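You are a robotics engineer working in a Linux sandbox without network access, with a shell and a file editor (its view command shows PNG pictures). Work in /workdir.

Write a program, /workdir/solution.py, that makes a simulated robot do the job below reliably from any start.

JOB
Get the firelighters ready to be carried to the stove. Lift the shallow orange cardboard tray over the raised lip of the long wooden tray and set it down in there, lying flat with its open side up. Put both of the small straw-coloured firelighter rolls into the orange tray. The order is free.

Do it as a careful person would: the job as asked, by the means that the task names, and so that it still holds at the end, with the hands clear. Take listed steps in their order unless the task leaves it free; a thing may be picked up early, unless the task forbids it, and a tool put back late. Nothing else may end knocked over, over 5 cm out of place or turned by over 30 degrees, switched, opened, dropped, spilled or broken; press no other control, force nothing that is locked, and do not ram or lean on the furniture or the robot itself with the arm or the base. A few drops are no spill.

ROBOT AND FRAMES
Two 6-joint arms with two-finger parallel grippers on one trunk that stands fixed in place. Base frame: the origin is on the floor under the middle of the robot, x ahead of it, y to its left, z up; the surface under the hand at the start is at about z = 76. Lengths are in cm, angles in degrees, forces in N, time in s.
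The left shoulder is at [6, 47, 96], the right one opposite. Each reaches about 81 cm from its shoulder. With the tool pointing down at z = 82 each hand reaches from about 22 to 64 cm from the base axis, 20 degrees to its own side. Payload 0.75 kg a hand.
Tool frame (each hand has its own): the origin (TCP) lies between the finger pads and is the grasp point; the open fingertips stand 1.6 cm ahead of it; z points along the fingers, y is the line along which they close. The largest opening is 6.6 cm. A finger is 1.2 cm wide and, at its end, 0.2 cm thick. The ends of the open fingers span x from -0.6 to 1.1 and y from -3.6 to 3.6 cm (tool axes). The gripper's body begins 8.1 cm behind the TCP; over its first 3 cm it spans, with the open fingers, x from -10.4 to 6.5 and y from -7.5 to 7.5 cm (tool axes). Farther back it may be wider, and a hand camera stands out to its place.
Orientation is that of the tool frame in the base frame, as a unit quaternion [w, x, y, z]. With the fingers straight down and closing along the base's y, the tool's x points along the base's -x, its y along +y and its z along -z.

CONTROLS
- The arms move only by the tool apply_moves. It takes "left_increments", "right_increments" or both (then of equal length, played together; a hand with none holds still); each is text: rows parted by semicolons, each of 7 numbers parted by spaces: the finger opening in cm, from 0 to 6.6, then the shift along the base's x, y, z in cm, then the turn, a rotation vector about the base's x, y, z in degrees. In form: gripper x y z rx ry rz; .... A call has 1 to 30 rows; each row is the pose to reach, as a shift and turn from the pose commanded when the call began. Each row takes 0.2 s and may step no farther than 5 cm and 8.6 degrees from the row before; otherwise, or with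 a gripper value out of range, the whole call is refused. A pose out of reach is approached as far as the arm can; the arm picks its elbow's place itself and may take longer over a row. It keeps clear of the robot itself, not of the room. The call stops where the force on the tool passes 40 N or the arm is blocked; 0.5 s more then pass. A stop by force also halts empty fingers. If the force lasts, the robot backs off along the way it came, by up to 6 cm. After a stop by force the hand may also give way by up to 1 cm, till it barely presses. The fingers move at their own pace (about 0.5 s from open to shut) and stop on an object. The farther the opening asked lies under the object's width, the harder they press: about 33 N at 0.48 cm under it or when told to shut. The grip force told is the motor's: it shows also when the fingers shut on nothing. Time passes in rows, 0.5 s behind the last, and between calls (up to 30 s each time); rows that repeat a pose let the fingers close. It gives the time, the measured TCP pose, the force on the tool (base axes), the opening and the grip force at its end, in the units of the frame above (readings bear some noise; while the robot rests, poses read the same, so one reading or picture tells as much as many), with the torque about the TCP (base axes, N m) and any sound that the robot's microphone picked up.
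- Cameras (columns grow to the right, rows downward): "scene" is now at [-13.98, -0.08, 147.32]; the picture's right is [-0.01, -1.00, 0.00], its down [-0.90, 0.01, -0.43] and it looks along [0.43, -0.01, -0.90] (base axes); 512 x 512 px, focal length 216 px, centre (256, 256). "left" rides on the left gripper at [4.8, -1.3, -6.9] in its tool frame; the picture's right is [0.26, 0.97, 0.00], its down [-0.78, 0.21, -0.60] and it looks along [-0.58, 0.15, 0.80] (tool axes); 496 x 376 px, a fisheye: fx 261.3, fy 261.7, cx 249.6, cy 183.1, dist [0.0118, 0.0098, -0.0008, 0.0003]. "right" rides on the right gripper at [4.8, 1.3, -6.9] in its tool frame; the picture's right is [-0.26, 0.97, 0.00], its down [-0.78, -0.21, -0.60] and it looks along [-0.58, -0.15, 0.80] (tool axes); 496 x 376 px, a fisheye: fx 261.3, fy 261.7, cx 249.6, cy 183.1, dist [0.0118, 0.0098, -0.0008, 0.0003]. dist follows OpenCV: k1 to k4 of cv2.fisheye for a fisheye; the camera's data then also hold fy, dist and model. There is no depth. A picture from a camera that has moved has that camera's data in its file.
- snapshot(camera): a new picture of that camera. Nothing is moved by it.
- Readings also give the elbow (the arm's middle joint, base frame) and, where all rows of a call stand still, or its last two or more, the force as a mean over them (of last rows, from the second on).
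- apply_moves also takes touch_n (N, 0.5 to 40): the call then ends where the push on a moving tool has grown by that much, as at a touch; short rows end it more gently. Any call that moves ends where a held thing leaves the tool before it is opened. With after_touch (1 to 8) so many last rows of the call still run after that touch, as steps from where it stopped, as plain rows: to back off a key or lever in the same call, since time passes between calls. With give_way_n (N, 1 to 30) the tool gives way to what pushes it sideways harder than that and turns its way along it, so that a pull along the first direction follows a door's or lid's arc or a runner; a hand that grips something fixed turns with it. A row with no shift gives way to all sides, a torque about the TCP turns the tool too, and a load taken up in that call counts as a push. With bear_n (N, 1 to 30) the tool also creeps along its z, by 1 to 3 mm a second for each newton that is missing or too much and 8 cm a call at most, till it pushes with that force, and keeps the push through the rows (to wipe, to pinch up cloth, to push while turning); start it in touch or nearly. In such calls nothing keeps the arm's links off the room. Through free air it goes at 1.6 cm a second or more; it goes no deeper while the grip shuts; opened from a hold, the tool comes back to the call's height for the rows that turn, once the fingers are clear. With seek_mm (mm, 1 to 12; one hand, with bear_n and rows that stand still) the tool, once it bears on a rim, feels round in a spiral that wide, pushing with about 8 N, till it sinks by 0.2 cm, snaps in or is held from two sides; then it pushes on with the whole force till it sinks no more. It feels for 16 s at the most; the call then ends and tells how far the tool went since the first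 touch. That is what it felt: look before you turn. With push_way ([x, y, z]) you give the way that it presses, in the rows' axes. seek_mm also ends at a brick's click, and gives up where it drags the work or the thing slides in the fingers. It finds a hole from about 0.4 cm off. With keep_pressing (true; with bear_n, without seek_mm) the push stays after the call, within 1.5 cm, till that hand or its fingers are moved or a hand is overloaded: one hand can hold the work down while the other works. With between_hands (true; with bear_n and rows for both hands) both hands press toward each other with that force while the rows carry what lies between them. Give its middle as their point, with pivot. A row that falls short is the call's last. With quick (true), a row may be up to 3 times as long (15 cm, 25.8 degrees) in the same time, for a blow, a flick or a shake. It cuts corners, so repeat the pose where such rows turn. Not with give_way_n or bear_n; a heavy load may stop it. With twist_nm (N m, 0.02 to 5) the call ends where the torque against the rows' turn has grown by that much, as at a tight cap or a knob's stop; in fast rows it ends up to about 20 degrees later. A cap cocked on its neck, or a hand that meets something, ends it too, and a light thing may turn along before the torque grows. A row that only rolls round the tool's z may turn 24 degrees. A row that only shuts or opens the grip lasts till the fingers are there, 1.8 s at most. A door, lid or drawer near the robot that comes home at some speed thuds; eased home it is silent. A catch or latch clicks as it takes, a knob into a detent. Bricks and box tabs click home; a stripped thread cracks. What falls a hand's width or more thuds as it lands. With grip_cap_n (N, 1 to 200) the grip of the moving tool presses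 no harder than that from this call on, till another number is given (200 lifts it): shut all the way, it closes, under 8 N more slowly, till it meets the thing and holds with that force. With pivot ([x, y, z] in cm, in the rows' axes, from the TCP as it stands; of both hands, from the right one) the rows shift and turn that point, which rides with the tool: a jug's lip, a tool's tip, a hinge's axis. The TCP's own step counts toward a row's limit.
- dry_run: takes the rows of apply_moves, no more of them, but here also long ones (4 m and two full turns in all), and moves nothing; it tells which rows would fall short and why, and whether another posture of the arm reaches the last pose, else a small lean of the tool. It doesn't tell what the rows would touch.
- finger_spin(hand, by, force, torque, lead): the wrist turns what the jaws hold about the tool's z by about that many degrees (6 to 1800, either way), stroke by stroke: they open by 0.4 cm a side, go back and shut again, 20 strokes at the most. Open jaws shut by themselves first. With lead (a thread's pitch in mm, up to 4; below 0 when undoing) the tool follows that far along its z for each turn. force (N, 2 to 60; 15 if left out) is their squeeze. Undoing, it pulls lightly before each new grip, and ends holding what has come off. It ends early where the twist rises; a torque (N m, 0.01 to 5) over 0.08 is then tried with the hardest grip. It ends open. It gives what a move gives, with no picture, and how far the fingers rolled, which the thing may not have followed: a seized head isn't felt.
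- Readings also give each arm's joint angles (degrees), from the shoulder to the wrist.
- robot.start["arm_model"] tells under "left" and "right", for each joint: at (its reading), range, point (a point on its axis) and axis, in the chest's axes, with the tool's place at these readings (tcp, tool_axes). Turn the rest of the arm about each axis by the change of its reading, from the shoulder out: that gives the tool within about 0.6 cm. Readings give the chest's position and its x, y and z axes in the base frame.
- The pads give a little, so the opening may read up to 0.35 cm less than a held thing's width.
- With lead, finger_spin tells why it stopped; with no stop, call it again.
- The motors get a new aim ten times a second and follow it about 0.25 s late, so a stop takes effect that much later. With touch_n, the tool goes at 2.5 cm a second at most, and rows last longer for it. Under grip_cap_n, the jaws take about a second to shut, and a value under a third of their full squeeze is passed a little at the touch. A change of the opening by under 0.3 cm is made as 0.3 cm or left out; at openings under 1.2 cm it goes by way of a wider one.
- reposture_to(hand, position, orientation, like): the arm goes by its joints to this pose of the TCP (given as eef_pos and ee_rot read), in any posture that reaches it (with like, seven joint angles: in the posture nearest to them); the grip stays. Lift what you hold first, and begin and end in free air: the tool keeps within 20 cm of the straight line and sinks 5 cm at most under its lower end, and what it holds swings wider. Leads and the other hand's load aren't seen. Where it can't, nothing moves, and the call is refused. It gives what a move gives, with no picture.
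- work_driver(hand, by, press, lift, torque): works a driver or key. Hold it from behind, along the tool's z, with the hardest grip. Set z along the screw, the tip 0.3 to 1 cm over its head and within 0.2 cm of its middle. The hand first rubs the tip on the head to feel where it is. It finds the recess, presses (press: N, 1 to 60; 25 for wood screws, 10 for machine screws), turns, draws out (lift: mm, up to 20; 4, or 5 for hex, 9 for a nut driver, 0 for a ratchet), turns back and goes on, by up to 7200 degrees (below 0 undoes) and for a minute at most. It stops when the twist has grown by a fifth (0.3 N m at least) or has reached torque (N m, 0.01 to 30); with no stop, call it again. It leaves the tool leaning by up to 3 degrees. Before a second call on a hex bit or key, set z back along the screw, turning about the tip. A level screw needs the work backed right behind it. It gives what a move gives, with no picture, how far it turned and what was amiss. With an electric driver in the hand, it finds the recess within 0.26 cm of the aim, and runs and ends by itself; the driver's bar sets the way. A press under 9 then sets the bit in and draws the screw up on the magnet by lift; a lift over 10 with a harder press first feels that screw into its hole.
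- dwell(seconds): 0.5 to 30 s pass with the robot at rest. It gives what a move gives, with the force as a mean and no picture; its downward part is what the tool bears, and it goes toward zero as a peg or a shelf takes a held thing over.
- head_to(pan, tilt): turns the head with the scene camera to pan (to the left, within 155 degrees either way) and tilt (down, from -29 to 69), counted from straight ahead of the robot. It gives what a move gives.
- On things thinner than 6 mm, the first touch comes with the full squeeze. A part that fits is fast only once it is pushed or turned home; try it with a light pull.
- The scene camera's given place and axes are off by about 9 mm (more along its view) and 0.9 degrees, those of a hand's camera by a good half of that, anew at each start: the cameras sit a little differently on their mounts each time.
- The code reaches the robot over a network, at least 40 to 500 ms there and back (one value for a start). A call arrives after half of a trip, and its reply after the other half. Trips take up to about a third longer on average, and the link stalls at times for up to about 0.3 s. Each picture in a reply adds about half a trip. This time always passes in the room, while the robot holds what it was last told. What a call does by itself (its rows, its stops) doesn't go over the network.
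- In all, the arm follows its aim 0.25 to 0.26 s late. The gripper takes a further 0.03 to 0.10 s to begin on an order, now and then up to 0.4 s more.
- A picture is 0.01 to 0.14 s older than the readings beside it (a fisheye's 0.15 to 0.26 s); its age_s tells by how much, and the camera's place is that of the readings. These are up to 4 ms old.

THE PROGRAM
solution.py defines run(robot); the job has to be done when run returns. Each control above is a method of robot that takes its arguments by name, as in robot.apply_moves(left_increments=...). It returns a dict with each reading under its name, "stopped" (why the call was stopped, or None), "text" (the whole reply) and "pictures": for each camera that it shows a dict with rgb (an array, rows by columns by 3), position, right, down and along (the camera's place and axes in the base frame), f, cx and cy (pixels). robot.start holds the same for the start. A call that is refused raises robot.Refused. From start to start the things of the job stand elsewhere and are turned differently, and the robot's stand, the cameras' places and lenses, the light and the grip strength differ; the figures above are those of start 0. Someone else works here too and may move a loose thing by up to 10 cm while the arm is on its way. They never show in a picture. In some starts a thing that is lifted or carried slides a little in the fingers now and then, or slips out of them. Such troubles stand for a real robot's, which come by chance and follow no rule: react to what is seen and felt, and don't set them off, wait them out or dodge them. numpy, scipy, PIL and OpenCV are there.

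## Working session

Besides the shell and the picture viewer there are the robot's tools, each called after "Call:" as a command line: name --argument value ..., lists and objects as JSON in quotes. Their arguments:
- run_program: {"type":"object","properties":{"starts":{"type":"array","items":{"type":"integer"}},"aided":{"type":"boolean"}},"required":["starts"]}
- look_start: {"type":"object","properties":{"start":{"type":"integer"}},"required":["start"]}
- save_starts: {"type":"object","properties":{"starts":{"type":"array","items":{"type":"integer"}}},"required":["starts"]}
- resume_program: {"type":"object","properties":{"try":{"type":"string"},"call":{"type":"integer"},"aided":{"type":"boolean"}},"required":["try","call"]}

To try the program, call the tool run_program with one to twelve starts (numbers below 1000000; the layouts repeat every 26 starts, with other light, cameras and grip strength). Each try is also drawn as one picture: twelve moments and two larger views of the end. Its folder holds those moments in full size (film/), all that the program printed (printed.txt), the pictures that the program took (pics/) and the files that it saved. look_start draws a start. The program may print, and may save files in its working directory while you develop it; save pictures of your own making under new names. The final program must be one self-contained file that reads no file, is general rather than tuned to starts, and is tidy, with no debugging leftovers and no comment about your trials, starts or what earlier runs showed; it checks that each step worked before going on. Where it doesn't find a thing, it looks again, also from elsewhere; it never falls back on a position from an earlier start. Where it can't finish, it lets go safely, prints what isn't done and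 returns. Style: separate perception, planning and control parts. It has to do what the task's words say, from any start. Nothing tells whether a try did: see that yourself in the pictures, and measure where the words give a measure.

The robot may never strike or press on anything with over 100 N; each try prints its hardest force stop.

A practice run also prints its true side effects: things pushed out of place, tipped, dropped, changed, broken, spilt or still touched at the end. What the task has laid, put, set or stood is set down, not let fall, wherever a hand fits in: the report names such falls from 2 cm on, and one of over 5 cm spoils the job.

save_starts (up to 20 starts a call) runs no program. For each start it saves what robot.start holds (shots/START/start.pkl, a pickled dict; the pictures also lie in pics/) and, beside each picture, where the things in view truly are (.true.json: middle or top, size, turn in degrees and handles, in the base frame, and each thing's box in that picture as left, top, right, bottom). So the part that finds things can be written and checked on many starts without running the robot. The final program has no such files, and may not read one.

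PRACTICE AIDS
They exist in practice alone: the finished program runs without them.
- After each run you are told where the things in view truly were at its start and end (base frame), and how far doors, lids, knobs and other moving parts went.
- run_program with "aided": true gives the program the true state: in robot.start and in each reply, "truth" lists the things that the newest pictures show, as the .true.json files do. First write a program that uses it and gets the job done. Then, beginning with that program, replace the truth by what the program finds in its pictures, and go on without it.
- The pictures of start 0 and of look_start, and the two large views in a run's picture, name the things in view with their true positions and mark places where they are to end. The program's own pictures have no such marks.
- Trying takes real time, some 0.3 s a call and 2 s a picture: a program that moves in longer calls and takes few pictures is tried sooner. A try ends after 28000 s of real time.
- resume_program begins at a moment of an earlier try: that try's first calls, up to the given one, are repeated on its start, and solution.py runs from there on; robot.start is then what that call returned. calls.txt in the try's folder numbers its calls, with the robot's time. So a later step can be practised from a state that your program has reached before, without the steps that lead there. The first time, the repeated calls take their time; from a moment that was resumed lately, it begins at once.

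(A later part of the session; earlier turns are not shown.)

Call:
run_program --starts '[56,57,58,59,60,61,62,63,64,65,66,67]'

```text
start 56: the program ran to its end; ended at 146 s after 85 calls; force stops 0; side effects: none; picture: runs/019_start56/film.png
truly, at the start (base frame, cm): firelighter carton middle [44.7, -14.3, 77.0], turned 177.0 degrees; kindling tray middle [48.7, 12.5, 78.5], turned -90.0 degrees; firelighter middle [27.9, -9.9, 77.3], turned -176.0 degrees; firelighter middle [35.7, 17.4, 77.3], turned 105.0 degrees; photo slide middle [55.0, -18.5, 76.1], turned -90.0 degrees; photo slide middle [55.0, -25.0, 76.1], turned -89.0 degrees; battery tester button middle [57.0, 33.0, 78.4], slid to -0.0 (shut 0.0, open 0.2); photo slide middle [62.0, -18.5, 76.1], turned -92.0 degrees; money jar lid middle [64.9, -37.0, 89.8], turned to -0.0 degrees (shut 0.0, open 110.0); photo slide middle [62.0, -25.0, 76.1], turned -87.0 degrees; battery tester middle [59.0, 35.0, 77.3], turned -90.0 degrees; money jar zero button middle [68.0, -37.0, 90.9], slid to -0.0 (shut 0.0, open 0.2); rechargeable battery middle [66.0, 27.0, 76.7], turned 180.0 degrees
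truly, at the end (base frame, cm): firelighter carton middle [47.9, 13.1, 77.8], turned -90.0 degrees; kindling tray middle [48.7, 12.5, 78.5], turned -90.0 degrees; firelighter middle [47.6, 9.5, 78.5], turned 179.0 degrees; firelighter middle [47.3, 16.1, 78.5], turned -180.0 degrees; tin of metal polish middle [36.0, -64.0, 77.1], turned -90.0 degrees; coin middle [54.0, -46.0, 76.1], turned -30.0 degrees; coin middle [54.5, -49.6, 76.1], turned -30.0 degrees; lantern crank middle [38.0, 71.0, 79.4], turned to 0.0 degrees (shut 0.0, open 360.0); coin middle [53.5, -53.2, 76.1], turned -30.0 degrees; money jar lid middle [64.9, -37.0, 89.8], turned to -0.0 degrees (shut 0.0, open 110.0); photo slide middle [55.0, -25.0, 76.1], turned -89.0 degrees; battery tester middle [59.0, 35.0, 77.3], turned -90.0 degrees; coin middle [58.0, -46.0, 76.1], turned -30.0 degrees
truly, parts that move: battery tester button slides from 0 (shut) to 2 (open) mm: -0 at the start, -0 to -0 on the way, -0 at the end; money jar lid turns from 0 (shut) to 110 (open) degrees: -0 at the start, -0 to -0 on the way, -0 at the end; money jar zero button slides from 0 (shut) to 2 (open) mm: -0 at the start, -0 to -0 on the way, -0 at the end; lantern crank turns from 0 (shut) to 360 (open) degrees: 0 at the start, 0 to 0 on the way, 0 at the end; slide viewer switch turns from 0 (shut) to 24 (open) degrees: -0 at the start, -0 to -0 on the way, -0 at the end; lighter trigger slides from 0 (shut) to 4 (open) mm: -0 at the start, -0 to -0 on the way, -0 at the end
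Done: the orange tray lies in the wooden tray with both rolls in it.

start 57: the program ran to its end; ended at 156 s after 76 calls; force stops 0; side effects: none; picture: runs/019_start57/film.png
truly, at the start (base frame, cm): firelighter carton middle [38.9, -7.5, 77.0], turned -172.0 degrees; kindling tray middle [50.3, 17.9, 78.5], turned -4.0 degrees; firelighter middle [25.0, -2.4, 77.3], turned -135.0 degrees; firelighter middle [27.2, 7.8, 77.3], turned 3.0 degrees; photo slide middle [50.0, -13.5, 76.1], turned -90.0 degrees; photo slide middle [50.0, -20.0, 76.1], turned -89.0 degrees; money jar lid middle [59.9, -32.0, 89.8], turned to -0.0 degrees (shut 0.0, open 110.0); battery tester middle [54.0, 40.0, 77.3], turned -90.0 degrees; rechargeable battery middle [61.0, 32.0, 76.7], turned 180.0 degrees; photo slide middle [57.0, -13.5, 76.1], turned -92.0 degrees; photo slide middle [57.0, -20.0, 76.1], turned -87.0 degrees; money jar zero button middle [63.0, -32.0, 90.9], slid to -0.0 (shut 0.0, open 0.2); rechargeable battery middle [65.0, 32.0, 76.7], turned 180.0 degrees; slide viewer middle [64.3, 0.0, 80.2], turned 90.0 degrees; counting money jar middle [60.5, -32.0, 83.0], turned -90.0 degrees
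truly, at the end (base frame, cm): firelighter carton middle [48.0, 18.9, 77.8], turned -178.0 degrees; kindling tray middle [50.3, 17.9, 78.5], turned -4.0 degrees; firelighter middle [51.0, 18.5, 78.5], turned 92.0 degrees; firelighter middle [45.0, 19.1, 78.5], turned 92.0 degrees; tin of metal polish middle [31.0, -59.0, 77.1], turned -90.0 degrees; coin middle [49.0, -41.0, 76.1], turned -30.0 degrees; coin middle [49.5, -44.6, 76.1], turned -30.0 degrees; coin middle [48.5, -48.2, 76.1], turned -30.0 degrees; money jar lid middle [59.9, -32.0, 89.8], turned to -0.0 degrees (shut 0.0, open 110.0); battery tester middle [54.0, 40.0, 77.3], turned -90.0 degrees; coin middle [53.0, -41.0, 76.1], turned -30.0 degrees; coin middle [53.8, -44.6, 76.1], turned -30.0 degrees; coin middle [52.9, -48.2, 76.1], turned -30.0 degrees; money jar zero button middle [63.0, -32.0, 90.9], slid to -0.0 (shut 0.0, open 0.2); photo slide middle [50.0, -20.0, 76.1], turned -89.0 degrees; counting money jar middle [60.5, -32.0, 83.0], turned -90.0 degrees
truly, parts that move: money jar lid turns from 0 (shut) to 110 (open) degrees: -0 at the start, -0 to -0 on the way, -0 at the end; money jar zero button slides from 0 (shut) to 2 (open) mm: -0 at the start, -0 to -0 on the way, -0 at the end; music box lid turns from 0 (shut) to 95 (open) degrees: -0 at the start, -0 to -0 on the way, -0 at the end; slide viewer switch turns from 0 (shut) to 24 (open) degrees: -0 at the start, -0 to -0 on the way, -0 at the end; battery tester button slides from 0 (shut) to 2 (open) mm: -0 at the start, -0 to -0 on the way, -0 at the end
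Looking again: the orange tray is not where it was expected
Done: the orange tray lies in the wooden tray with both rolls in it.

start 58: the program ran to its end; ended at 144 s after 70 calls; force stops 0; side effects: none; picture: runs/019_start58/film.png
truly, at the start (base frame, cm): firelighter carton middle [46.8, -10.3, 77.0], turned 173.0 degrees; kindling tray middle [39.0, 16.3, 78.5], turned -87.0 degrees; firelighter middle [30.4, -5.0, 77.3], turned -162.0 degrees; firelighter middle [22.9, 2.2, 77.3], turned 125.0 degrees; photo slide middle [50.0, -18.5, 76.1], turned -90.0 degrees; photo slide middle [50.0, -25.0, 76.1], turned -89.0 degrees; photo slide middle [57.0, -18.5, 76.1], turned -92.0 degrees; money jar lid middle [59.9, -37.0, 89.8], turned to -0.0 degrees (shut 0.0, open 110.0); photo slide middle [57.0, -25.0, 76.1], turned -87.0 degrees; money jar zero button middle [63.0, -37.0, 90.9], slid to -0.0 (shut 0.0, open 0.2); slide viewer switch middle [66.9, -2.5, 84.9], turned to -0.0 degrees (shut 0.0, open 24.0); slide viewer middle [64.3, -5.0, 80.2], turned 90.0 degrees; counting money jar middle [60.5, -37.0, 83.0], turned -90.0 degrees
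truly, at the end (base frame, cm): firelighter carton middle [37.5, 16.6, 77.8], turned -83.0 degrees; kindling tray middle [39.0, 16.3, 78.5], turned -87.0 degrees; firelighter middle [37.8, 14.0, 78.5], turned -173.0 degrees; firelighter middle [36.9, 20.1, 78.5], turned 6.0 degrees; tin of metal polish middle [31.0, -64.0, 77.1], turned -90.0 degrees; coin middle [49.0, -46.0, 76.1], turned -30.0 degrees; money jar lid middle [59.9, -37.0, 89.8], turned to -0.0 degrees (shut 0.0, open 110.0); coin middle [49.5, -49.6, 76.1], turned -30.0 degrees; coin middle [48.5, -53.2, 76.1], turned -30.0 degrees; photo slide middle [50.0, -25.0, 76.1], turned -89.0 degrees; battery tester middle [54.0, 35.0, 77.3], turned -90.0 degrees; coin middle [53.0, -46.0, 76.1], turned -30.0 degrees; money jar zero button middle [63.0, -37.0, 90.9], slid to -0.0 (shut 0.0, open 0.2); coin middle [53.8, -49.6, 76.1], turned -30.0 degrees; counting money jar middle [60.5, -37.0, 83.0], turned -90.0 degrees; lantern crank middle [33.0, 71.0, 79.4], turned to 0.0 degrees (shut 0.0, open 360.0)
truly, parts that move: money jar lid turns from 0 (shut) to 110 (open) degrees: -0 at the start, -0 to -0 on the way, -0 at the end; money jar zero button slides from 0 (shut) to 2 (open) mm: -0 at the start, -0 to -0 on the way, -0 at the end; slide viewer switch turns from 0 (shut) to 24 (open) degrees: -0 at the start, -0 to -0 on the way, -0 at the end; battery tester button slides from 0 (shut) to 2 (open) mm: -0 at the start, -0 to -0 on the way, -0 at the end; lantern crank turns from 0 (shut) to 360 (open) degrees: 0 at the start, 0 to 0 on the way, 0 at the end; nutcracker lever turns from 0 (shut) to 61 (open) degrees: -0 at the start, -0 to -0 on the way, -0 at the end
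Looking again: the orange tray needs another grasp
Done: the orange tray lies in the wooden tray with both rolls in it.

start 59: the program ran to its end; ended at 133 s after 71 calls; force stops 0; side effects: none; picture: runs/019_start59/film.png
truly, at the start (base frame, cm): firelighter carton middle [45.4, -13.2, 77.0], turned -169.0 degrees; kindling tray middle [43.0, 9.0, 78.5], turned 90.0 degrees; firelighter middle [22.6, -4.7, 77.3], turned 154.0 degrees; firelighter middle [23.8, 10.8, 77.3], turned 48.0 degrees; battery tester button middle [52.0, 28.0, 78.4], slid to -0.0 (shut 0.0, open 0.2); photo slide middle [50.0, -23.5, 76.1], turned -90.0 degrees; battery tester middle [54.0, 30.0, 77.3], turned -90.0 degrees; photo slide middle [50.0, -30.0, 76.1], turned -89.0 degrees; rechargeable battery middle [61.0, 22.0, 76.7], turned 180.0 degrees; photo slide middle [57.0, -23.5, 76.1], turned -92.0 degrees; slide viewer switch middle [66.9, -7.5, 84.9], turned to -0.0 degrees (shut 0.0, open 24.0); photo slide middle [57.0, -30.0, 76.1], turned -87.0 degrees; rechargeable battery middle [65.0, 22.0, 76.7], turned 180.0 degrees; slide viewer middle [64.3, -10.0, 80.2], turned 90.0 degrees; money jar lid middle [59.9, -42.0, 89.8], turned to -0.0 degrees (shut 0.0, open 110.0)
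truly, at the end (base frame, cm): firelighter carton middle [42.4, 7.4, 77.8], turned -91.0 degrees; kindling tray middle [43.0, 9.0, 78.5], turned 90.0 degrees; firelighter middle [43.1, 10.1, 78.5], turned -3.0 degrees; firelighter middle [41.7, 3.3, 78.5], turned 177.0 degrees; lantern crank middle [33.0, 66.0, 79.4], turned to 0.0 degrees (shut 0.0, open 360.0); photo slide middle [50.0, -30.0, 76.1], turned -89.0 degrees; money jar lid middle [59.9, -42.0, 89.8], turned to -0.0 degrees (shut 0.0, open 110.0); coin middle [49.0, -51.0, 76.1], turned -30.0 degrees; battery tester middle [54.0, 30.0, 77.3], turned -90.0 degrees; photo slide middle [50.0, -23.5, 76.1], turned -90.0 degrees; wind-up lantern middle [33.0, 73.0, 86.9], turned -90.0 degrees; coin middle [49.5, -54.6, 76.1], turned -30.0 degrees; tin of metal polish middle [31.0, -69.0, 77.1], turned -90.0 degrees; money jar zero button middle [63.0, -42.0, 90.9], slid to -0.0 (shut 0.0, open 0.2); coin middle [48.5, -58.2, 76.1], turned -30.0 degrees; coin middle [53.0, -51.0, 76.1], turned -30.0 degrees
truly, parts that move: battery tester button slides from 0 (shut) to 2 (open) mm: -0 at the start, -0 to -0 on the way, -0 at the end; slide viewer switch turns from 0 (shut) to 24 (open) degrees: -0 at the start, -0 to -0 on the way, -0 at the end; money jar lid turns from 0 (shut) to 110 (open) degrees: -0 at the start, -0 to -0 on the way, -0 at the end; lantern crank turns from 0 (shut) to 360 (open) degrees: 0 at the start, 0 to 0 on the way, 0 at the end; nutcracker lever turns from 0 (shut) to 61 (open) degrees: -0 at the start, -0 to -0 on the way, -0 at the end; lantern switch turns from 0 (shut) to 24 (open) degrees: -0 at the start, -0 to -0 on the way, -0 at the end; money jar zero button slides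 from 0 (shut) to 2 (open) mm: -0 at the start, -0 to -0 on the way, -0 at the end
Done: the orange tray lies in the wooden tray with both rolls in it.

start 60: the program ran to its end; ended at 170 s after 101 calls; force stops 0; side effects: none; picture: runs/019_start60/film.png
truly, at the start (base frame, cm): firelighter carton middle [40.9, -12.9, 77.0], turned -79.0 degrees; kindling tray middle [53.4, 17.8, 78.5], turned -169.0 degrees; firelighter middle [26.5, -5.3, 77.3], turned -172.0 degrees; firelighter middle [30.0, 6.1, 77.3], turned 166.0 degrees; slide viewer switch middle [66.9, 2.5, 84.9], turned to -0.0 degrees (shut 0.0, open 24.0); photo slide middle [50.0, -13.5, 76.1], turned -90.0 degrees; slide viewer middle [64.3, 0.0, 80.2], turned 90.0 degrees; battery tester button middle [52.0, 38.0, 78.4], slid to -0.0 (shut 0.0, open 0.2); photo slide middle [50.0, -20.0, 76.1], turned -89.0 degrees; photo slide middle [57.0, -13.5, 76.1], turned -92.0 degrees; rechargeable battery middle [61.0, 32.0, 76.7], turned 180.0 degrees; battery tester middle [54.0, 40.0, 77.3], turned -90.0 degrees; money jar lid middle [59.9, -32.0, 89.8], turned to -0.0 degrees (shut 0.0, open 110.0); rechargeable battery middle [65.0, 32.0, 76.7], turned 180.0 degrees; photo slide middle [57.0, -20.0, 76.1], turned -87.0 degrees; money jar zero button middle [63.0, -32.0, 90.9], slid to -0.0 (shut 0.0, open 0.2)
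truly, at the end (base frame, cm): firelighter carton middle [52.4, 18.3, 77.8], turned 12.0 degrees; kindling tray middle [53.4, 17.8, 78.5], turned -169.0 degrees; firelighter middle [55.5, 19.2, 78.5], turned -78.0 degrees; firelighter middle [49.6, 17.9, 78.5], turned 102.0 degrees; tin of metal polish middle [31.0, -59.0, 77.1], turned -90.0 degrees; coin middle [49.0, -41.0, 76.1], turned -30.0 degrees; coin middle [49.5, -44.6, 76.1], turned -30.0 degrees; coin middle [48.5, -48.2, 76.1], turned -30.0 degrees; money jar lid middle [59.9, -32.0, 89.8], turned to -0.0 degrees (shut 0.0, open 110.0); coin middle [53.0, -41.0, 76.1], turned -30.0 degrees; battery tester middle [54.0, 40.0, 77.3], turned -90.0 degrees; coin middle [53.8, -44.6, 76.1], turned -30.0 degrees; coin middle [52.9, -48.2, 76.1], turned -30.0 degrees; money jar zero button middle [63.0, -32.0, 90.9], slid to -0.0 (shut 0.0, open 0.2); photo slide middle [50.0, -20.0, 76.1], turned -89.0 degrees; counting money jar middle [60.5, -32.0, 83.0], turned -90.0 degrees
truly, parts that move: slide viewer switch turns from 0 (shut) to 24 (open) degrees: -0 at the start, -0 to -0 on the way, -0 at the end; battery tester button slides from 0 (shut) to 2 (open) mm: -0 at the start, -0 to -0 on the way, -0 at the end; money jar lid turns from 0 (shut) to 110 (open) degrees: -0 at the start, -0 to -0 on the way, -0 at the end; money jar zero button slides from 0 (shut) to 2 (open) mm: -0 at the start, -0 to -0 on the way, -0 at the end; music box lid turns from 0 (shut) to 95 (open) degrees: -0 at the start, -0 to -0 on the way, -0 at the end
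Looking again: the left hand was stopped in row 6 (left hand): the held thing left the tool; the commanded pose is now the measured one
Done: the orange tray lies in the wooden tray with both rolls in it.

start 61: the program ran to its end; ended at 195 s after 109 calls; force stops 0; side effects: none; picture: runs/019_start61/film.png
truly, at the start (base frame, cm): firelighter carton middle [50.5, -15.6, 77.0], turned -80.0 degrees; kindling tray middle [44.4, 15.8, 78.5], turned 89.0 degrees; firelighter middle [31.1, -11.4, 77.3], turned -142.0 degrees; firelighter middle [31.1, 5.4, 77.3], turned -54.0 degrees; battery tester button middle [57.0, 23.0, 78.4], slid to -0.0 (shut 0.0, open 0.2); photo slide middle [55.0, -28.5, 76.1], turned -90.0 degrees; photo slide middle [55.0, -35.0, 76.1], turned -89.0 degrees; battery tester middle [59.0, 25.0, 77.3], turned -90.0 degrees; photo slide middle [62.0, -28.5, 76.1], turned -92.0 degrees; photo slide middle [62.0, -35.0, 76.1], turned -87.0 degrees; rechargeable battery middle [66.0, 17.0, 76.7], turned -180.0 degrees; slide viewer switch middle [71.9, -12.5, 84.9], turned to -0.0 degrees (shut 0.0, open 24.0); slide viewer middle [69.3, -15.0, 80.2], turned 90.0 degrees; money jar lid middle [64.9, -47.0, 89.8], turned to -0.0 degrees (shut 0.0, open 110.0); rechargeable battery middle [70.0, 17.0, 76.7], turned -180.0 degrees
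truly, at the end (base frame, cm): firelighter carton middle [44.7, 16.1, 77.8], turned 90.0 degrees; kindling tray middle [44.4, 15.8, 78.5], turned 89.0 degrees; firelighter middle [44.6, 13.2, 78.5], turned 0.0 degrees; firelighter middle [44.3, 19.0, 78.5], turned 0.0 degrees; lantern crank middle [38.0, 61.1, 79.4], turned to 0.0 degrees (shut 0.0, open 360.0); wind-up lantern middle [38.0, 68.0, 86.9], turned -90.0 degrees; photo slide middle [55.0, -35.0, 76.1], turned -89.0 degrees; nutcracker lever middle [60.0, 56.4, 92.8], turned to -0.0 degrees (shut 0.0, open 61.0); photo slide middle [55.0, -28.5, 76.1], turned -90.0 degrees; money jar lid middle [64.9, -47.0, 89.8], turned to -0.0 degrees (shut 0.0, open 110.0); battery tester button middle [57.0, 23.0, 78.4], slid to -0.0 (shut 0.0, open 0.2); coin middle [54.0, -56.0, 76.1], turned -30.0 degrees
truly, parts that move: battery tester button slides from 0 (shut) to 2 (open) mm: -0 at the start, -0 to -0 on the way, -0 at the end; slide viewer switch turns from 0 (shut) to 24 (open) degrees: -0 at the start, -0 to -0 on the way, -0 at the end; money jar lid turns from 0 (shut) to 110 (open) degrees: -0 at the start, -0 to -0 on the way, -0 at the end; lantern crank turns from 0 (shut) to 360 (open) degrees: 0 at the start, 0 to 0 on the way, 0 at the end; lantern switch turns from 0 (shut) to 24 (open) degrees: -0 at the start, -0 to -0 on the way, -0 at the end; nutcracker lever turns from 0 (shut) to 61 (open) degrees: -0 at the start, -0 to -0 on the way, -0 at the end; money jar zero button slides from 0 (shut) to 2 (open) mm: -0 at the start, -0 to -0 on the way, -0 at the end; lighter trigger slides from 0 (shut) to 4 (open) mm: -0 at the start, -0 to -0 on the way, -0 at the end
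Done: the orange tray lies in the wooden tray with both rolls in it.

start 62: the program ran to its end; ended at 122 s after 68 calls; force stops 0; side effects: none; picture: runs/019_start62/film.png
truly, at the start (base frame, cm): firelighter carton middle [39.5, -8.3, 77.0], turned -30.0 degrees; kindling tray middle [49.5, 21.5, 78.5], turned 87.0 degrees; firelighter middle [35.6, 10.1, 77.3], turned 142.0 degrees; firelighter middle [28.5, 16.1, 77.3], turned -115.0 degrees; photo slide middle [55.0, -8.5, 76.1], turned -90.0 degrees; photo slide middle [55.0, -15.0, 76.1], turned -89.0 degrees; battery tester button middle [57.0, 43.0, 78.4], slid to -0.0 (shut 0.0, open 0.2); money jar lid middle [64.9, -27.0, 89.8], turned to -0.0 degrees (shut 0.0, open 110.0); photo slide middle [62.0, -8.5, 76.1], turned -92.0 degrees; battery tester middle [59.0, 45.0, 77.3], turned -90.0 degrees; photo slide middle [62.0, -15.0, 76.1], turned -87.0 degrees; money jar zero button middle [68.0, -27.0, 90.9], slid to -0.0 (shut 0.0, open 0.2); rechargeable battery middle [66.0, 37.0, 76.7], turned 180.0 degrees; counting money jar middle [65.5, -27.0, 83.0], turned -90.0 degrees; rechargeable battery middle [70.0, 37.0, 76.7], turned 180.0 degrees; coin middle [54.0, -36.0, 76.1], turned -30.0 degrees
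truly, at the end (base frame, cm): firelighter carton middle [49.6, 21.8, 77.8], turned 89.0 degrees; kindling tray middle [49.5, 21.5, 78.5], turned 87.0 degrees; firelighter middle [49.6, 24.9, 78.5], turned 178.0 degrees; firelighter middle [49.3, 19.2, 78.5], turned -1.0 degrees; tin of metal polish middle [36.0, -54.0, 77.1], turned -90.0 degrees; coin middle [53.5, -43.2, 76.1], turned -30.0 degrees; coin middle [54.0, -36.0, 76.1], turned -30.0 degrees; felt polishing block middle [37.0, -67.0, 78.9], turned -90.0 degrees; coin middle [54.5, -39.6, 76.1], turned -30.0 degrees; coin middle [58.0, -36.0, 76.1], turned -30.0 degrees; coin middle [57.9, -43.2, 76.1], turned -30.0 degrees; music box lid middle [57.9, -58.0, 83.5], turned to -0.0 degrees (shut 0.0, open 95.0); coin middle [58.8, -39.6, 76.1], turned -30.0 degrees; money jar lid middle [64.9, -27.0, 89.8], turned to -0.0 degrees (shut 0.0, open 110.0); battery tester middle [59.0, 45.0, 77.3], turned -90.0 degrees
truly, parts that move: battery tester button slides from 0 (shut) to 2 (open) mm: -0 at the start, -0 to -0 on the way, -0 at the end; money jar lid turns from 0 (shut) to 110 (open) degrees: -0 at the start, -0 to -0 on the way, -0 at the end; money jar zero button slides from 0 (shut) to 2 (open) mm: -0 at the start, -0 to -0 on the way, -0 at the end; slide viewer switch turns from 0 (shut) to 24 (open) degrees: -0 at the start, -0 to -0 on the way, -0 at the end; music box lid turns from 0 (shut) to 95 (open) degrees: -0 at the start, -0 to -0 on the way, -0 at the end; lighter trigger slides from 0 (shut) to 4 (open) mm: -0 at the start, -0 to -0 on the way, -0 at the end
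Done: the orange tray lies in the wooden tray with both rolls in it.

start 63: the program ran to its end; ended at 193 s after 116 calls; force stops 0; side effects: none; picture: runs/019_start63/film.png
truly, at the start (base frame, cm): firelighter carton middle [51.2, -17.3, 77.0], turned -89.0 degrees; kindling tray middle [49.6, 20.9, 78.5], turned 20.0 degrees; firelighter middle [37.2, -10.2, 77.3], turned 61.0 degrees; firelighter middle [40.6, 3.4, 77.3], turned -136.0 degrees; photo slide middle [60.0, -20.0, 76.1], turned -89.0 degrees; photo slide middle [60.0, -13.5, 76.1], turned -90.0 degrees; money jar lid middle [69.9, -32.0, 89.8], turned to -0.0 degrees (shut 0.0, open 110.0); photo slide middle [67.0, -20.0, 76.1], turned -87.0 degrees; money jar zero button middle [73.0, -32.0, 90.9], slid to -0.0 (shut 0.0, open 0.2); photo slide middle [67.0, -13.5, 76.1], turned -92.0 degrees; coin middle [59.0, -41.0, 76.1], turned -30.0 degrees; counting money jar middle [70.5, -32.0, 83.0], turned -90.0 degrees; coin middle [59.5, -44.6, 76.1], turned -30.0 degrees
truly, at the end (base frame, cm): firelighter carton middle [49.6, 20.9, 77.8], turned -157.0 degrees; kindling tray middle [49.6, 20.9, 78.5], turned 20.0 degrees; firelighter middle [52.3, 22.4, 78.5], turned 113.0 degrees; firelighter middle [47.0, 20.0, 78.5], turned -67.0 degrees; tin of metal polish middle [41.0, -59.0, 77.1], turned -90.0 degrees; coin middle [59.0, -41.0, 76.1], turned -30.0 degrees; coin middle [58.5, -48.2, 76.1], turned -30.0 degrees; coin middle [59.5, -44.6, 76.1], turned -30.0 degrees
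truly, parts that move: money jar lid turns from 0 (shut) to 110 (open) degrees: -0 at the start, -0 to -0 on the way, -0 at the end; money jar zero button slides from 0 (shut) to 2 (open) mm: -0 at the start, -0 to -0 on the way, -0 at the end; slide viewer switch turns from 0 (shut) to 24 (open) degrees: -0 at the start, -0 to -0 on the way, -0 at the end; battery tester button slides from 0 (shut) to 2 (open) mm: -0 at the start, -0 to -0 on the way, -0 at the end; lighter trigger slides from 0 (shut) to 4 (open) mm: -0 at the start, -0 to -0 on the way, -0 at the end
Done: the orange tray lies in the wooden tray with both rolls in it.

start 64: the program ran to its end; ended at 127 s after 71 calls; force stops 0; side effects: none; picture: runs/019_start64/film.png
truly, at the start (base frame, cm): firelighter carton middle [45.4, -7.0, 77.0], turned 169.0 degrees; kindling tray middle [53.0, 19.0, 78.5], turned 90.0 degrees; firelighter middle [40.3, 4.5, 77.3], turned -76.0 degrees; firelighter middle [37.5, 14.6, 77.3], turned 2.0 degrees; battery tester button middle [62.0, 38.0, 78.4], slid to -0.0 (shut 0.0, open 0.2); battery tester middle [64.0, 40.0, 77.3], turned -90.0 degrees; photo slide middle [60.0, -13.5, 76.1], turned -90.0 degrees
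truly, at the end (base frame, cm): firelighter carton middle [52.1, 19.5, 77.8], turned -87.0 degrees; kindling tray middle [53.0, 19.0, 78.5], turned 90.0 degrees; firelighter middle [52.5, 16.7, 78.5], turned -178.0 degrees; firelighter middle [52.1, 22.6, 78.5], turned 2.0 degrees; tin of metal polish middle [41.0, -59.0, 77.1], turned -90.0 degrees; coin middle [59.0, -41.0, 76.1], turned -30.0 degrees
truly, parts that move: battery tester button slides from 0 (shut) to 2 (open) mm: -0 at the start, -0 to -0 on the way, -0 at the end; slide viewer switch turns from 0 (shut) to 24 (open) degrees: -0 at the start, -0 to -0 on the way, -0 at the end; money jar lid turns from 0 (shut) to 110 (open) degrees: -0 at the start, -0 to -0 on the way, -0 at the end; money jar zero button slides from 0 (shut) to 2 (open) mm: -0 at the start, -0 to -0 on the way, -0 at the end
Done: the orange tray lies in the wooden tray with both rolls in it.

start 65: the program ran to its end; ended at 157 s after 90 calls; force stops 0; side effects: none; picture: runs/019_start65/film.png
truly, at the start (base frame, cm): firelighter carton middle [44.0, -18.0, 77.0], turned -27.0 degrees; kindling tray middle [48.0, 14.0, 78.5], turned 90.0 degrees; firelighter middle [28.0, -9.9, 77.3], turned 136.0 degrees; firelighter middle [33.2, 18.6, 77.3], turned 85.0 degrees; photo slide middle [55.0, -18.5, 76.1], turned -90.0 degrees; photo slide middle [55.0, -25.0, 76.1], turned -89.0 degrees; photo slide middle [62.0, -18.5, 76.1], turned -92.0 degrees; money jar lid middle [64.9, -37.0, 89.8], turned to -0.0 degrees (shut 0.0, open 110.0); photo slide middle [62.0, -25.0, 76.1], turned -87.0 degrees; money jar zero button middle [68.0, -37.0, 90.9], slid to -0.0 (shut 0.0, open 0.2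)
truly, at the end (base frame, cm): firelighter carton middle [48.0, 14.5, 77.8], turned -88.0 degrees; kindling tray middle [48.0, 14.0, 78.5], turned 90.0 degrees; firelighter middle [47.8, 11.6, 78.5], turned -179.0 degrees; firelighter middle [47.2, 17.8, 78.5], turned -178.0 degrees; tin of metal polish middle [36.0, -64.0, 77.1], turned -90.0 degrees; coin middle [54.0, -46.0, 76.1], turned -30.0 degrees; coin middle [54.5, -49.6, 76.1], turned -30.0 degrees; coin middle [53.5, -53.2, 76.1], turned -30.0 degrees; money jar lid middle [64.9, -37.0, 89.8], turned to -0.0 degrees (shut 0.0, open 110.0); photo slide middle [55.0, -25.0, 76.1], turned -89.0 degrees; coin middle [58.0, -46.0, 76.1], turned -30.0 degrees; lantern crank middle [38.0, 71.0, 79.4], turned to 0.0 degrees (shut 0.0, open 360.0); battery tester middle [59.0, 35.0, 77.3], turned -90.0 degrees
truly, parts that move: money jar lid turns from 0 (shut) to 110 (open) degrees: -0 at the start, -0 to -0 on the way, -0 at the end; money jar zero button slides from 0 (shut) to 2 (open) mm: -0 at the start, -0 to -0 on the way, -0 at the end; battery tester button slides from 0 (shut) to 2 (open) mm: -0 at the start, -0 to -0 on the way, -0 at the end; lantern crank turns from 0 (shut) to 360 (open) degrees: 0 at the start, 0 to 0 on the way, 0 at the end; slide viewer switch turns from 0 (shut) to 24 (open) degrees: -0 at the start, -0 to -0 on the way, -0 at the end; lighter trigger slides from 0 (shut) to 4 (open) mm: -0 at the start, -0 to -0 on the way, -0 at the end
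Looking again: the firelighter roll is not where it was expected
Done: the orange tray lies in the wooden tray with both rolls in it.

start 66: the program ran to its end; ended at 171 s after 91 calls; force stops 0; side effects: none; picture: runs/019_start66/film.png
truly, at the start (base frame, cm): firelighter carton middle [42.6, -16.1, 77.0], turned 84.0 degrees; kindling tray middle [48.0, 14.0, 78.5], turned 90.0 degrees; firelighter middle [32.3, -10.6, 77.3], turned 142.0 degrees; firelighter middle [29.0, 0.4, 77.3], turned 86.0 degrees; photo slide middle [55.0, -18.5, 76.1], turned -90.0 degrees; slide viewer switch middle [71.9, -2.5, 84.9], turned to -0.0 degrees (shut 0.0, open 24.0); photo slide middle [55.0, -25.0, 76.1], turned -89.0 degrees; slide viewer middle [69.3, -5.0, 80.2], turned 90.0 degrees; money jar lid middle [64.9, -37.0, 89.8], turned to -0.0 degrees (shut 0.0, open 110.0); photo slide middle [62.0, -18.5, 76.1], turned -92.0 degrees; rechargeable battery middle [66.0, 27.0, 76.7], turned -180.0 degrees; battery tester middle [59.0, 35.0, 77.3], turned -90.0 degrees
truly, at the end (base frame, cm): firelighter carton middle [47.4, 15.0, 77.8], turned 91.0 degrees; kindling tray middle [48.0, 14.0, 78.5], turned 90.0 degrees; firelighter middle [47.1, 12.3, 78.5], turned -180.0 degrees; firelighter middle [46.4, 18.0, 78.5], turned -179.0 degrees; tin of metal polish middle [36.0, -64.0, 77.1], turned -90.0 degrees; battery tester button middle [57.0, 33.0, 78.4], slid to -0.0 (shut 0.0, open 0.2); coin middle [54.0, -46.0, 76.1], turned -30.0 degrees; coin middle [54.6, -49.6, 76.1], turned -30.0 degrees; lantern crank middle [38.0, 71.1, 79.4], turned to 0.0 degrees (shut 0.0, open 360.0); coin middle [53.6, -53.2, 76.1], turned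 -30.0 degrees; battery tester middle [59.0, 35.0, 77.3], turned -90.0 degrees; money jar lid middle [64.9, -37.0, 89.8], turned to -0.0 degrees (shut 0.0, open 110.0); photo slide middle [55.0, -25.0, 76.1], turned -89.0 degrees; coin middle [58.1, -46.0, 76.1], turned -30.0 degrees
truly, parts that move: slide viewer switch turns from 0 (shut) to 24 (open) degrees: -0 at the start, -0 to -0 on the way, -0 at the end; money jar lid turns from 0 (shut) to 110 (open) degrees: -0 at the start, -0 to -0 on the way, -0 at the end; lantern crank turns from 0 (shut) to 360 (open) degrees: 0 at the start, 0 to 0 on the way, 0 at the end; money jar zero button slides from 0 (shut) to 2 (open) mm: -0 at the start, -0 to -0 on the way, -0 at the end; battery tester button slides from 0 (shut) to 2 (open) mm: -0 at the start, -0 to -0 on the way, -0 at the end; lighter trigger slides from 0 (shut) to 4 (open) mm: -0 at the start, -0 to -0 on the way, -0 at the end
Done: the orange tray lies in the wooden tray with both rolls in it.

start 67: the program ran to its end; ended at 126 s after 66 calls; force stops 0; side effects: none; picture: runs/019_start67/film.png
truly, at the start (base frame, cm): firelighter carton middle [33.9, -12.7, 77.0], turned 46.0 degrees; kindling tray middle [44.5, 17.7, 78.5], turned -89.0 degrees; firelighter middle [29.7, 5.9, 77.3], turned -26.0 degrees; firelighter middle [30.9, 12.4, 77.3], turned -143.0 degrees; photo slide middle [50.0, -13.5, 76.1], turned -90.0 degrees; photo slide middle [50.0, -20.0, 76.1], turned -89.0 degrees; money jar lid middle [59.9, -32.0, 89.8], turned to -0.0 degrees (shut 0.0, open 110.0); photo slide middle [57.0, -13.5, 76.1], turned -92.0 degrees; photo slide middle [57.0, -20.0, 76.1], turned -87.0 degrees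; money jar zero button middle [63.0, -32.0, 90.9], slid to -0.0 (shut 0.0, open 0.2); battery tester button middle [52.0, 38.0, 78.4], slid to -0.0 (shut 0.0, open 0.2); counting money jar middle [60.5, -32.0, 83.0], turned -90.0 degrees; slide viewer switch middle [66.9, 2.5, 84.9], turned to -0.0 degrees (shut 0.0, open 24.0); battery tester middle [54.0, 40.0, 77.3], turned -90.0 degrees; rechargeable battery middle [61.0, 32.0, 76.7], turned 180.0 degrees; slide viewer middle [64.3, 0.0, 80.2], turned 90.0 degrees
truly, at the end (base frame, cm): firelighter carton middle [43.4, 18.8, 77.8], turned 93.0 degrees; kindling tray middle [44.5, 17.7, 78.5], turned -89.0 degrees; firelighter middle [43.8, 15.9, 78.5], turned 3.0 degrees; firelighter middle [43.2, 22.1, 78.5], turned 3.0 degrees; tin of metal polish middle [31.0, -59.0, 77.1], turned -90.0 degrees; coin middle [49.0, -41.0, 76.1], turned -30.0 degrees; coin middle [49.5, -44.6, 76.1], turned -30.0 degrees; coin middle [48.5, -48.2, 76.1], turned -30.0 degrees; money jar lid middle [59.9, -32.0, 89.8], turned to -0.0 degrees (shut 0.0, open 110.0); battery tester middle [54.0, 40.0, 77.3], turned -90.0 degrees; coin middle [53.0, -41.0, 76.1], turned -30.0 degrees; coin middle [53.8, -44.6, 76.1], turned -30.0 degrees; coin middle [52.9, -48.2, 76.1], turned -30.0 degrees; money jar zero button middle [63.0, -32.0, 90.9], slid to -0.0 (shut 0.0, open 0.2); photo slide middle [50.0, -20.0, 76.1], turned -89.0 degrees; counting money jar middle [60.5, -32.0, 83.0], turned -90.0 degrees
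truly, parts that move: money jar lid turns from 0 (shut) to 110 (open) degrees: -0 at the start, -0 to -0 on the way, -0 at the end; money jar zero button slides from 0 (shut) to 2 (open) mm: -0 at the start, -0 to -0 on the way, -0 at the end; battery tester button slides from 0 (shut) to 2 (open) mm: -0 at the start, -0 to -0 on the way, -0 at the end; slide viewer switch turns from 0 (shut) to 24 (open) degrees: -0 at the start, -0 to -0 on the way, -0 at the end; music box lid turns from 0 (shut) to 95 (open) degrees: -0 at the start, -0 to -0 on the way, -0 at the end; lighter trigger slides from 0 (shut) to 4 (open) mm: -0 at the start, -0 to -0 on the way, -0 at the end
Done: the orange tray lies in the wooden tray with both rolls in it.
```

View /workdir/runs/019_start60/film.png

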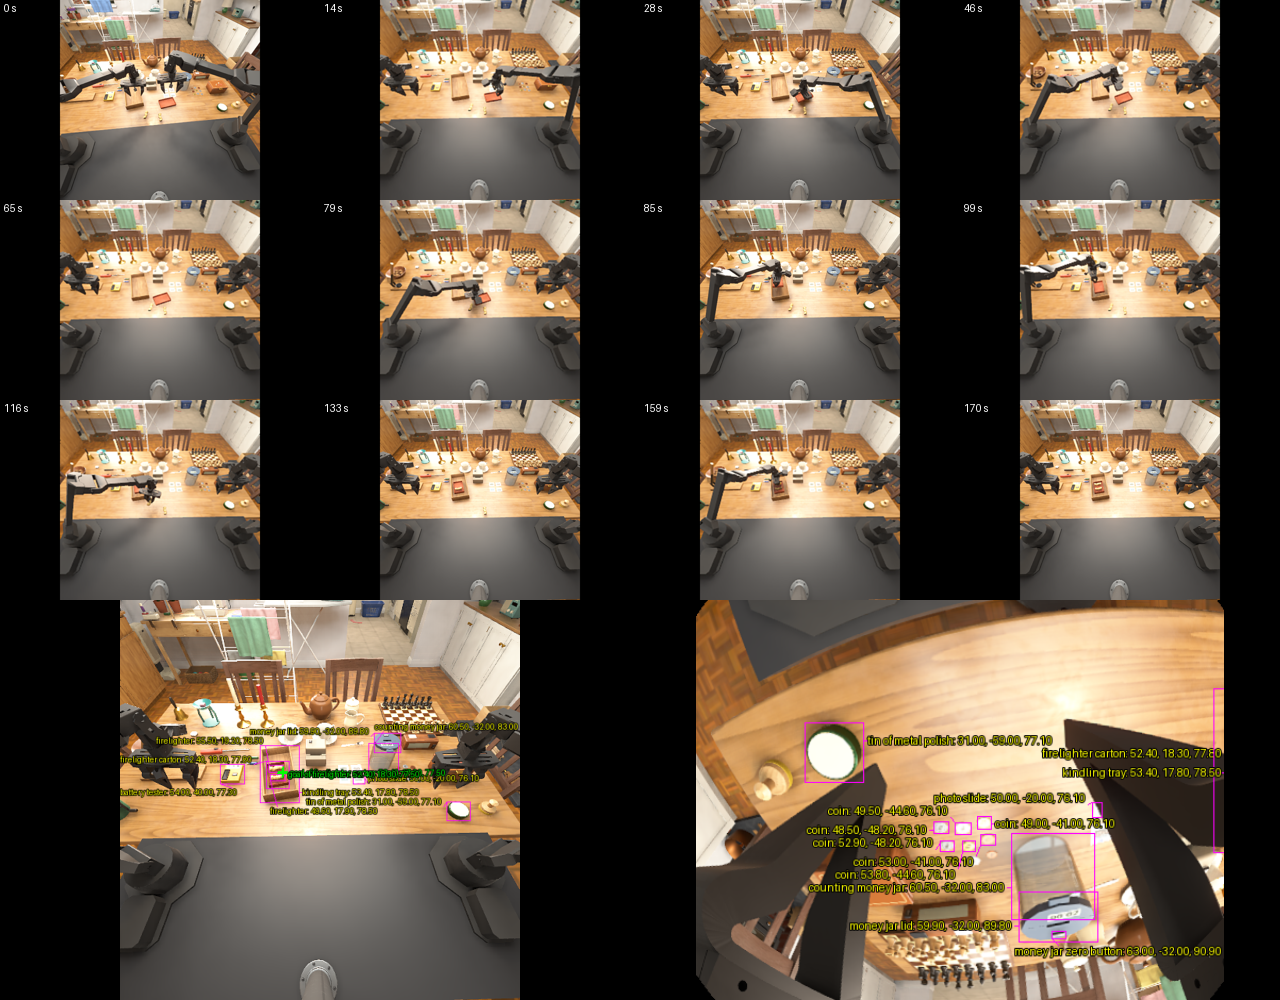

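```bash
cd /workdir && cat runs/019_start60/printed.txt; cut -c1-170 runs/019_start60/calls.txt | head -120
```

```text
Looking again: the left hand was stopped in row 6 (left hand): the held thing left the tool; the commanded pose is now the measured one
Done: the orange tray lies in the wooden tray with both rolls in it.
1 2.8 s apply_moves
2 5.4 s apply_moves
3 6.5 s head_to
4 6.6 s snapshot
5 14.2 s apply_moves
6 14.3 s snapshot
7 16.5 s apply_moves
8 16.6 s snapshot
9 18.9 s apply_moves
10 21.4 s apply_moves
11 23.4 s apply_moves
12 23.5 s snapshot
13 25.1 s apply_moves
14 25.2 s snapshot
15 25.3 s snapshot
16 28.2 s apply_moves
17 28.2 s snapshot
18 28.4 s snapshot
19 31.2 s apply_moves
20 31.3 s snapshot
21 32.7 s apply_moves
22 34.9 s apply_moves
23 38.7 s apply_moves
24 38.7 s snapshot
25 43.0 s apply_moves
26 46.1 s apply_moves
27 46.2 s snapshot
28 48.5 s apply_moves
29 48.5 s snapshot
30 50.8 s apply_moves
31 53.5 s apply_moves
32 56.4 s apply_moves
33 57.4 s apply_moves
34 59.0 s apply_moves
35 61.7 s apply_moves
36 64.6 s apply_moves
37 64.7 s snapshot
38 68.9 s apply_moves
39 72.1 s apply_moves
40 72.2 s snapshot
41 74.4 s apply_moves
42 74.5 s snapshot
43 76.8 s apply_moves
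44 79.4 s apply_moves
45 81.1 s apply_moves
46 81.2 s snapshot
47 84.4 s apply_moves
48 84.5 s snapshot
49 84.6 s snapshot
50 87.5 s apply_moves
51 87.6 s snapshot
52 87.7 s snapshot
53 92.5 s apply_moves
54 92.6 s snapshot
55 93.4 s apply_moves
56 95.6 s apply_moves
57 97.2 s apply_moves
58 97.2 s snapshot
59 98.8 s apply_moves
60 101.8 s apply_moves
61 101.8 s snapshot
62 107.0 s apply_moves
63 107.0 s snapshot
64 109.6 s apply_moves
65 109.7 s snapshot
66 112.1 s apply_moves
67 114.5 s apply_moves
68 116.3 s apply_moves
69 119.2 s apply_moves
70 119.2 s snapshot
71 121.5 s apply_moves
72 121.7 s snapshot
73 124.0 s apply_moves
74 124.9 s apply_moves
75 127.1 s apply_moves
76 128.5 s apply_moves
77 128.6 s snapshot
78 130.1 s apply_moves
79 133.1 s apply_moves
80 133.2 s snapshot
81 137.7 s apply_moves
82 140.8 s apply_moves
83 140.9 s snapshot
84 143.2 s apply_moves
85 143.3 s snapshot
86 145.7 s apply_moves
87 148.0 s apply_moves
88 149.8 s apply_moves
89 153.8 s apply_moves
90 153.9 s snapshot
91 156.1 s apply_moves
92 156.2 s snapshot
93 158.7 s apply_moves
94 160.1 s apply_moves
95 161.5 s apply_moves
96 163.7 s apply_moves
97 165.1 s apply_moves
98 165.1 s snapshot
99 166.7 s apply_moves
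100 169.7 s apply_moves
101 169.7 s snapshot
```

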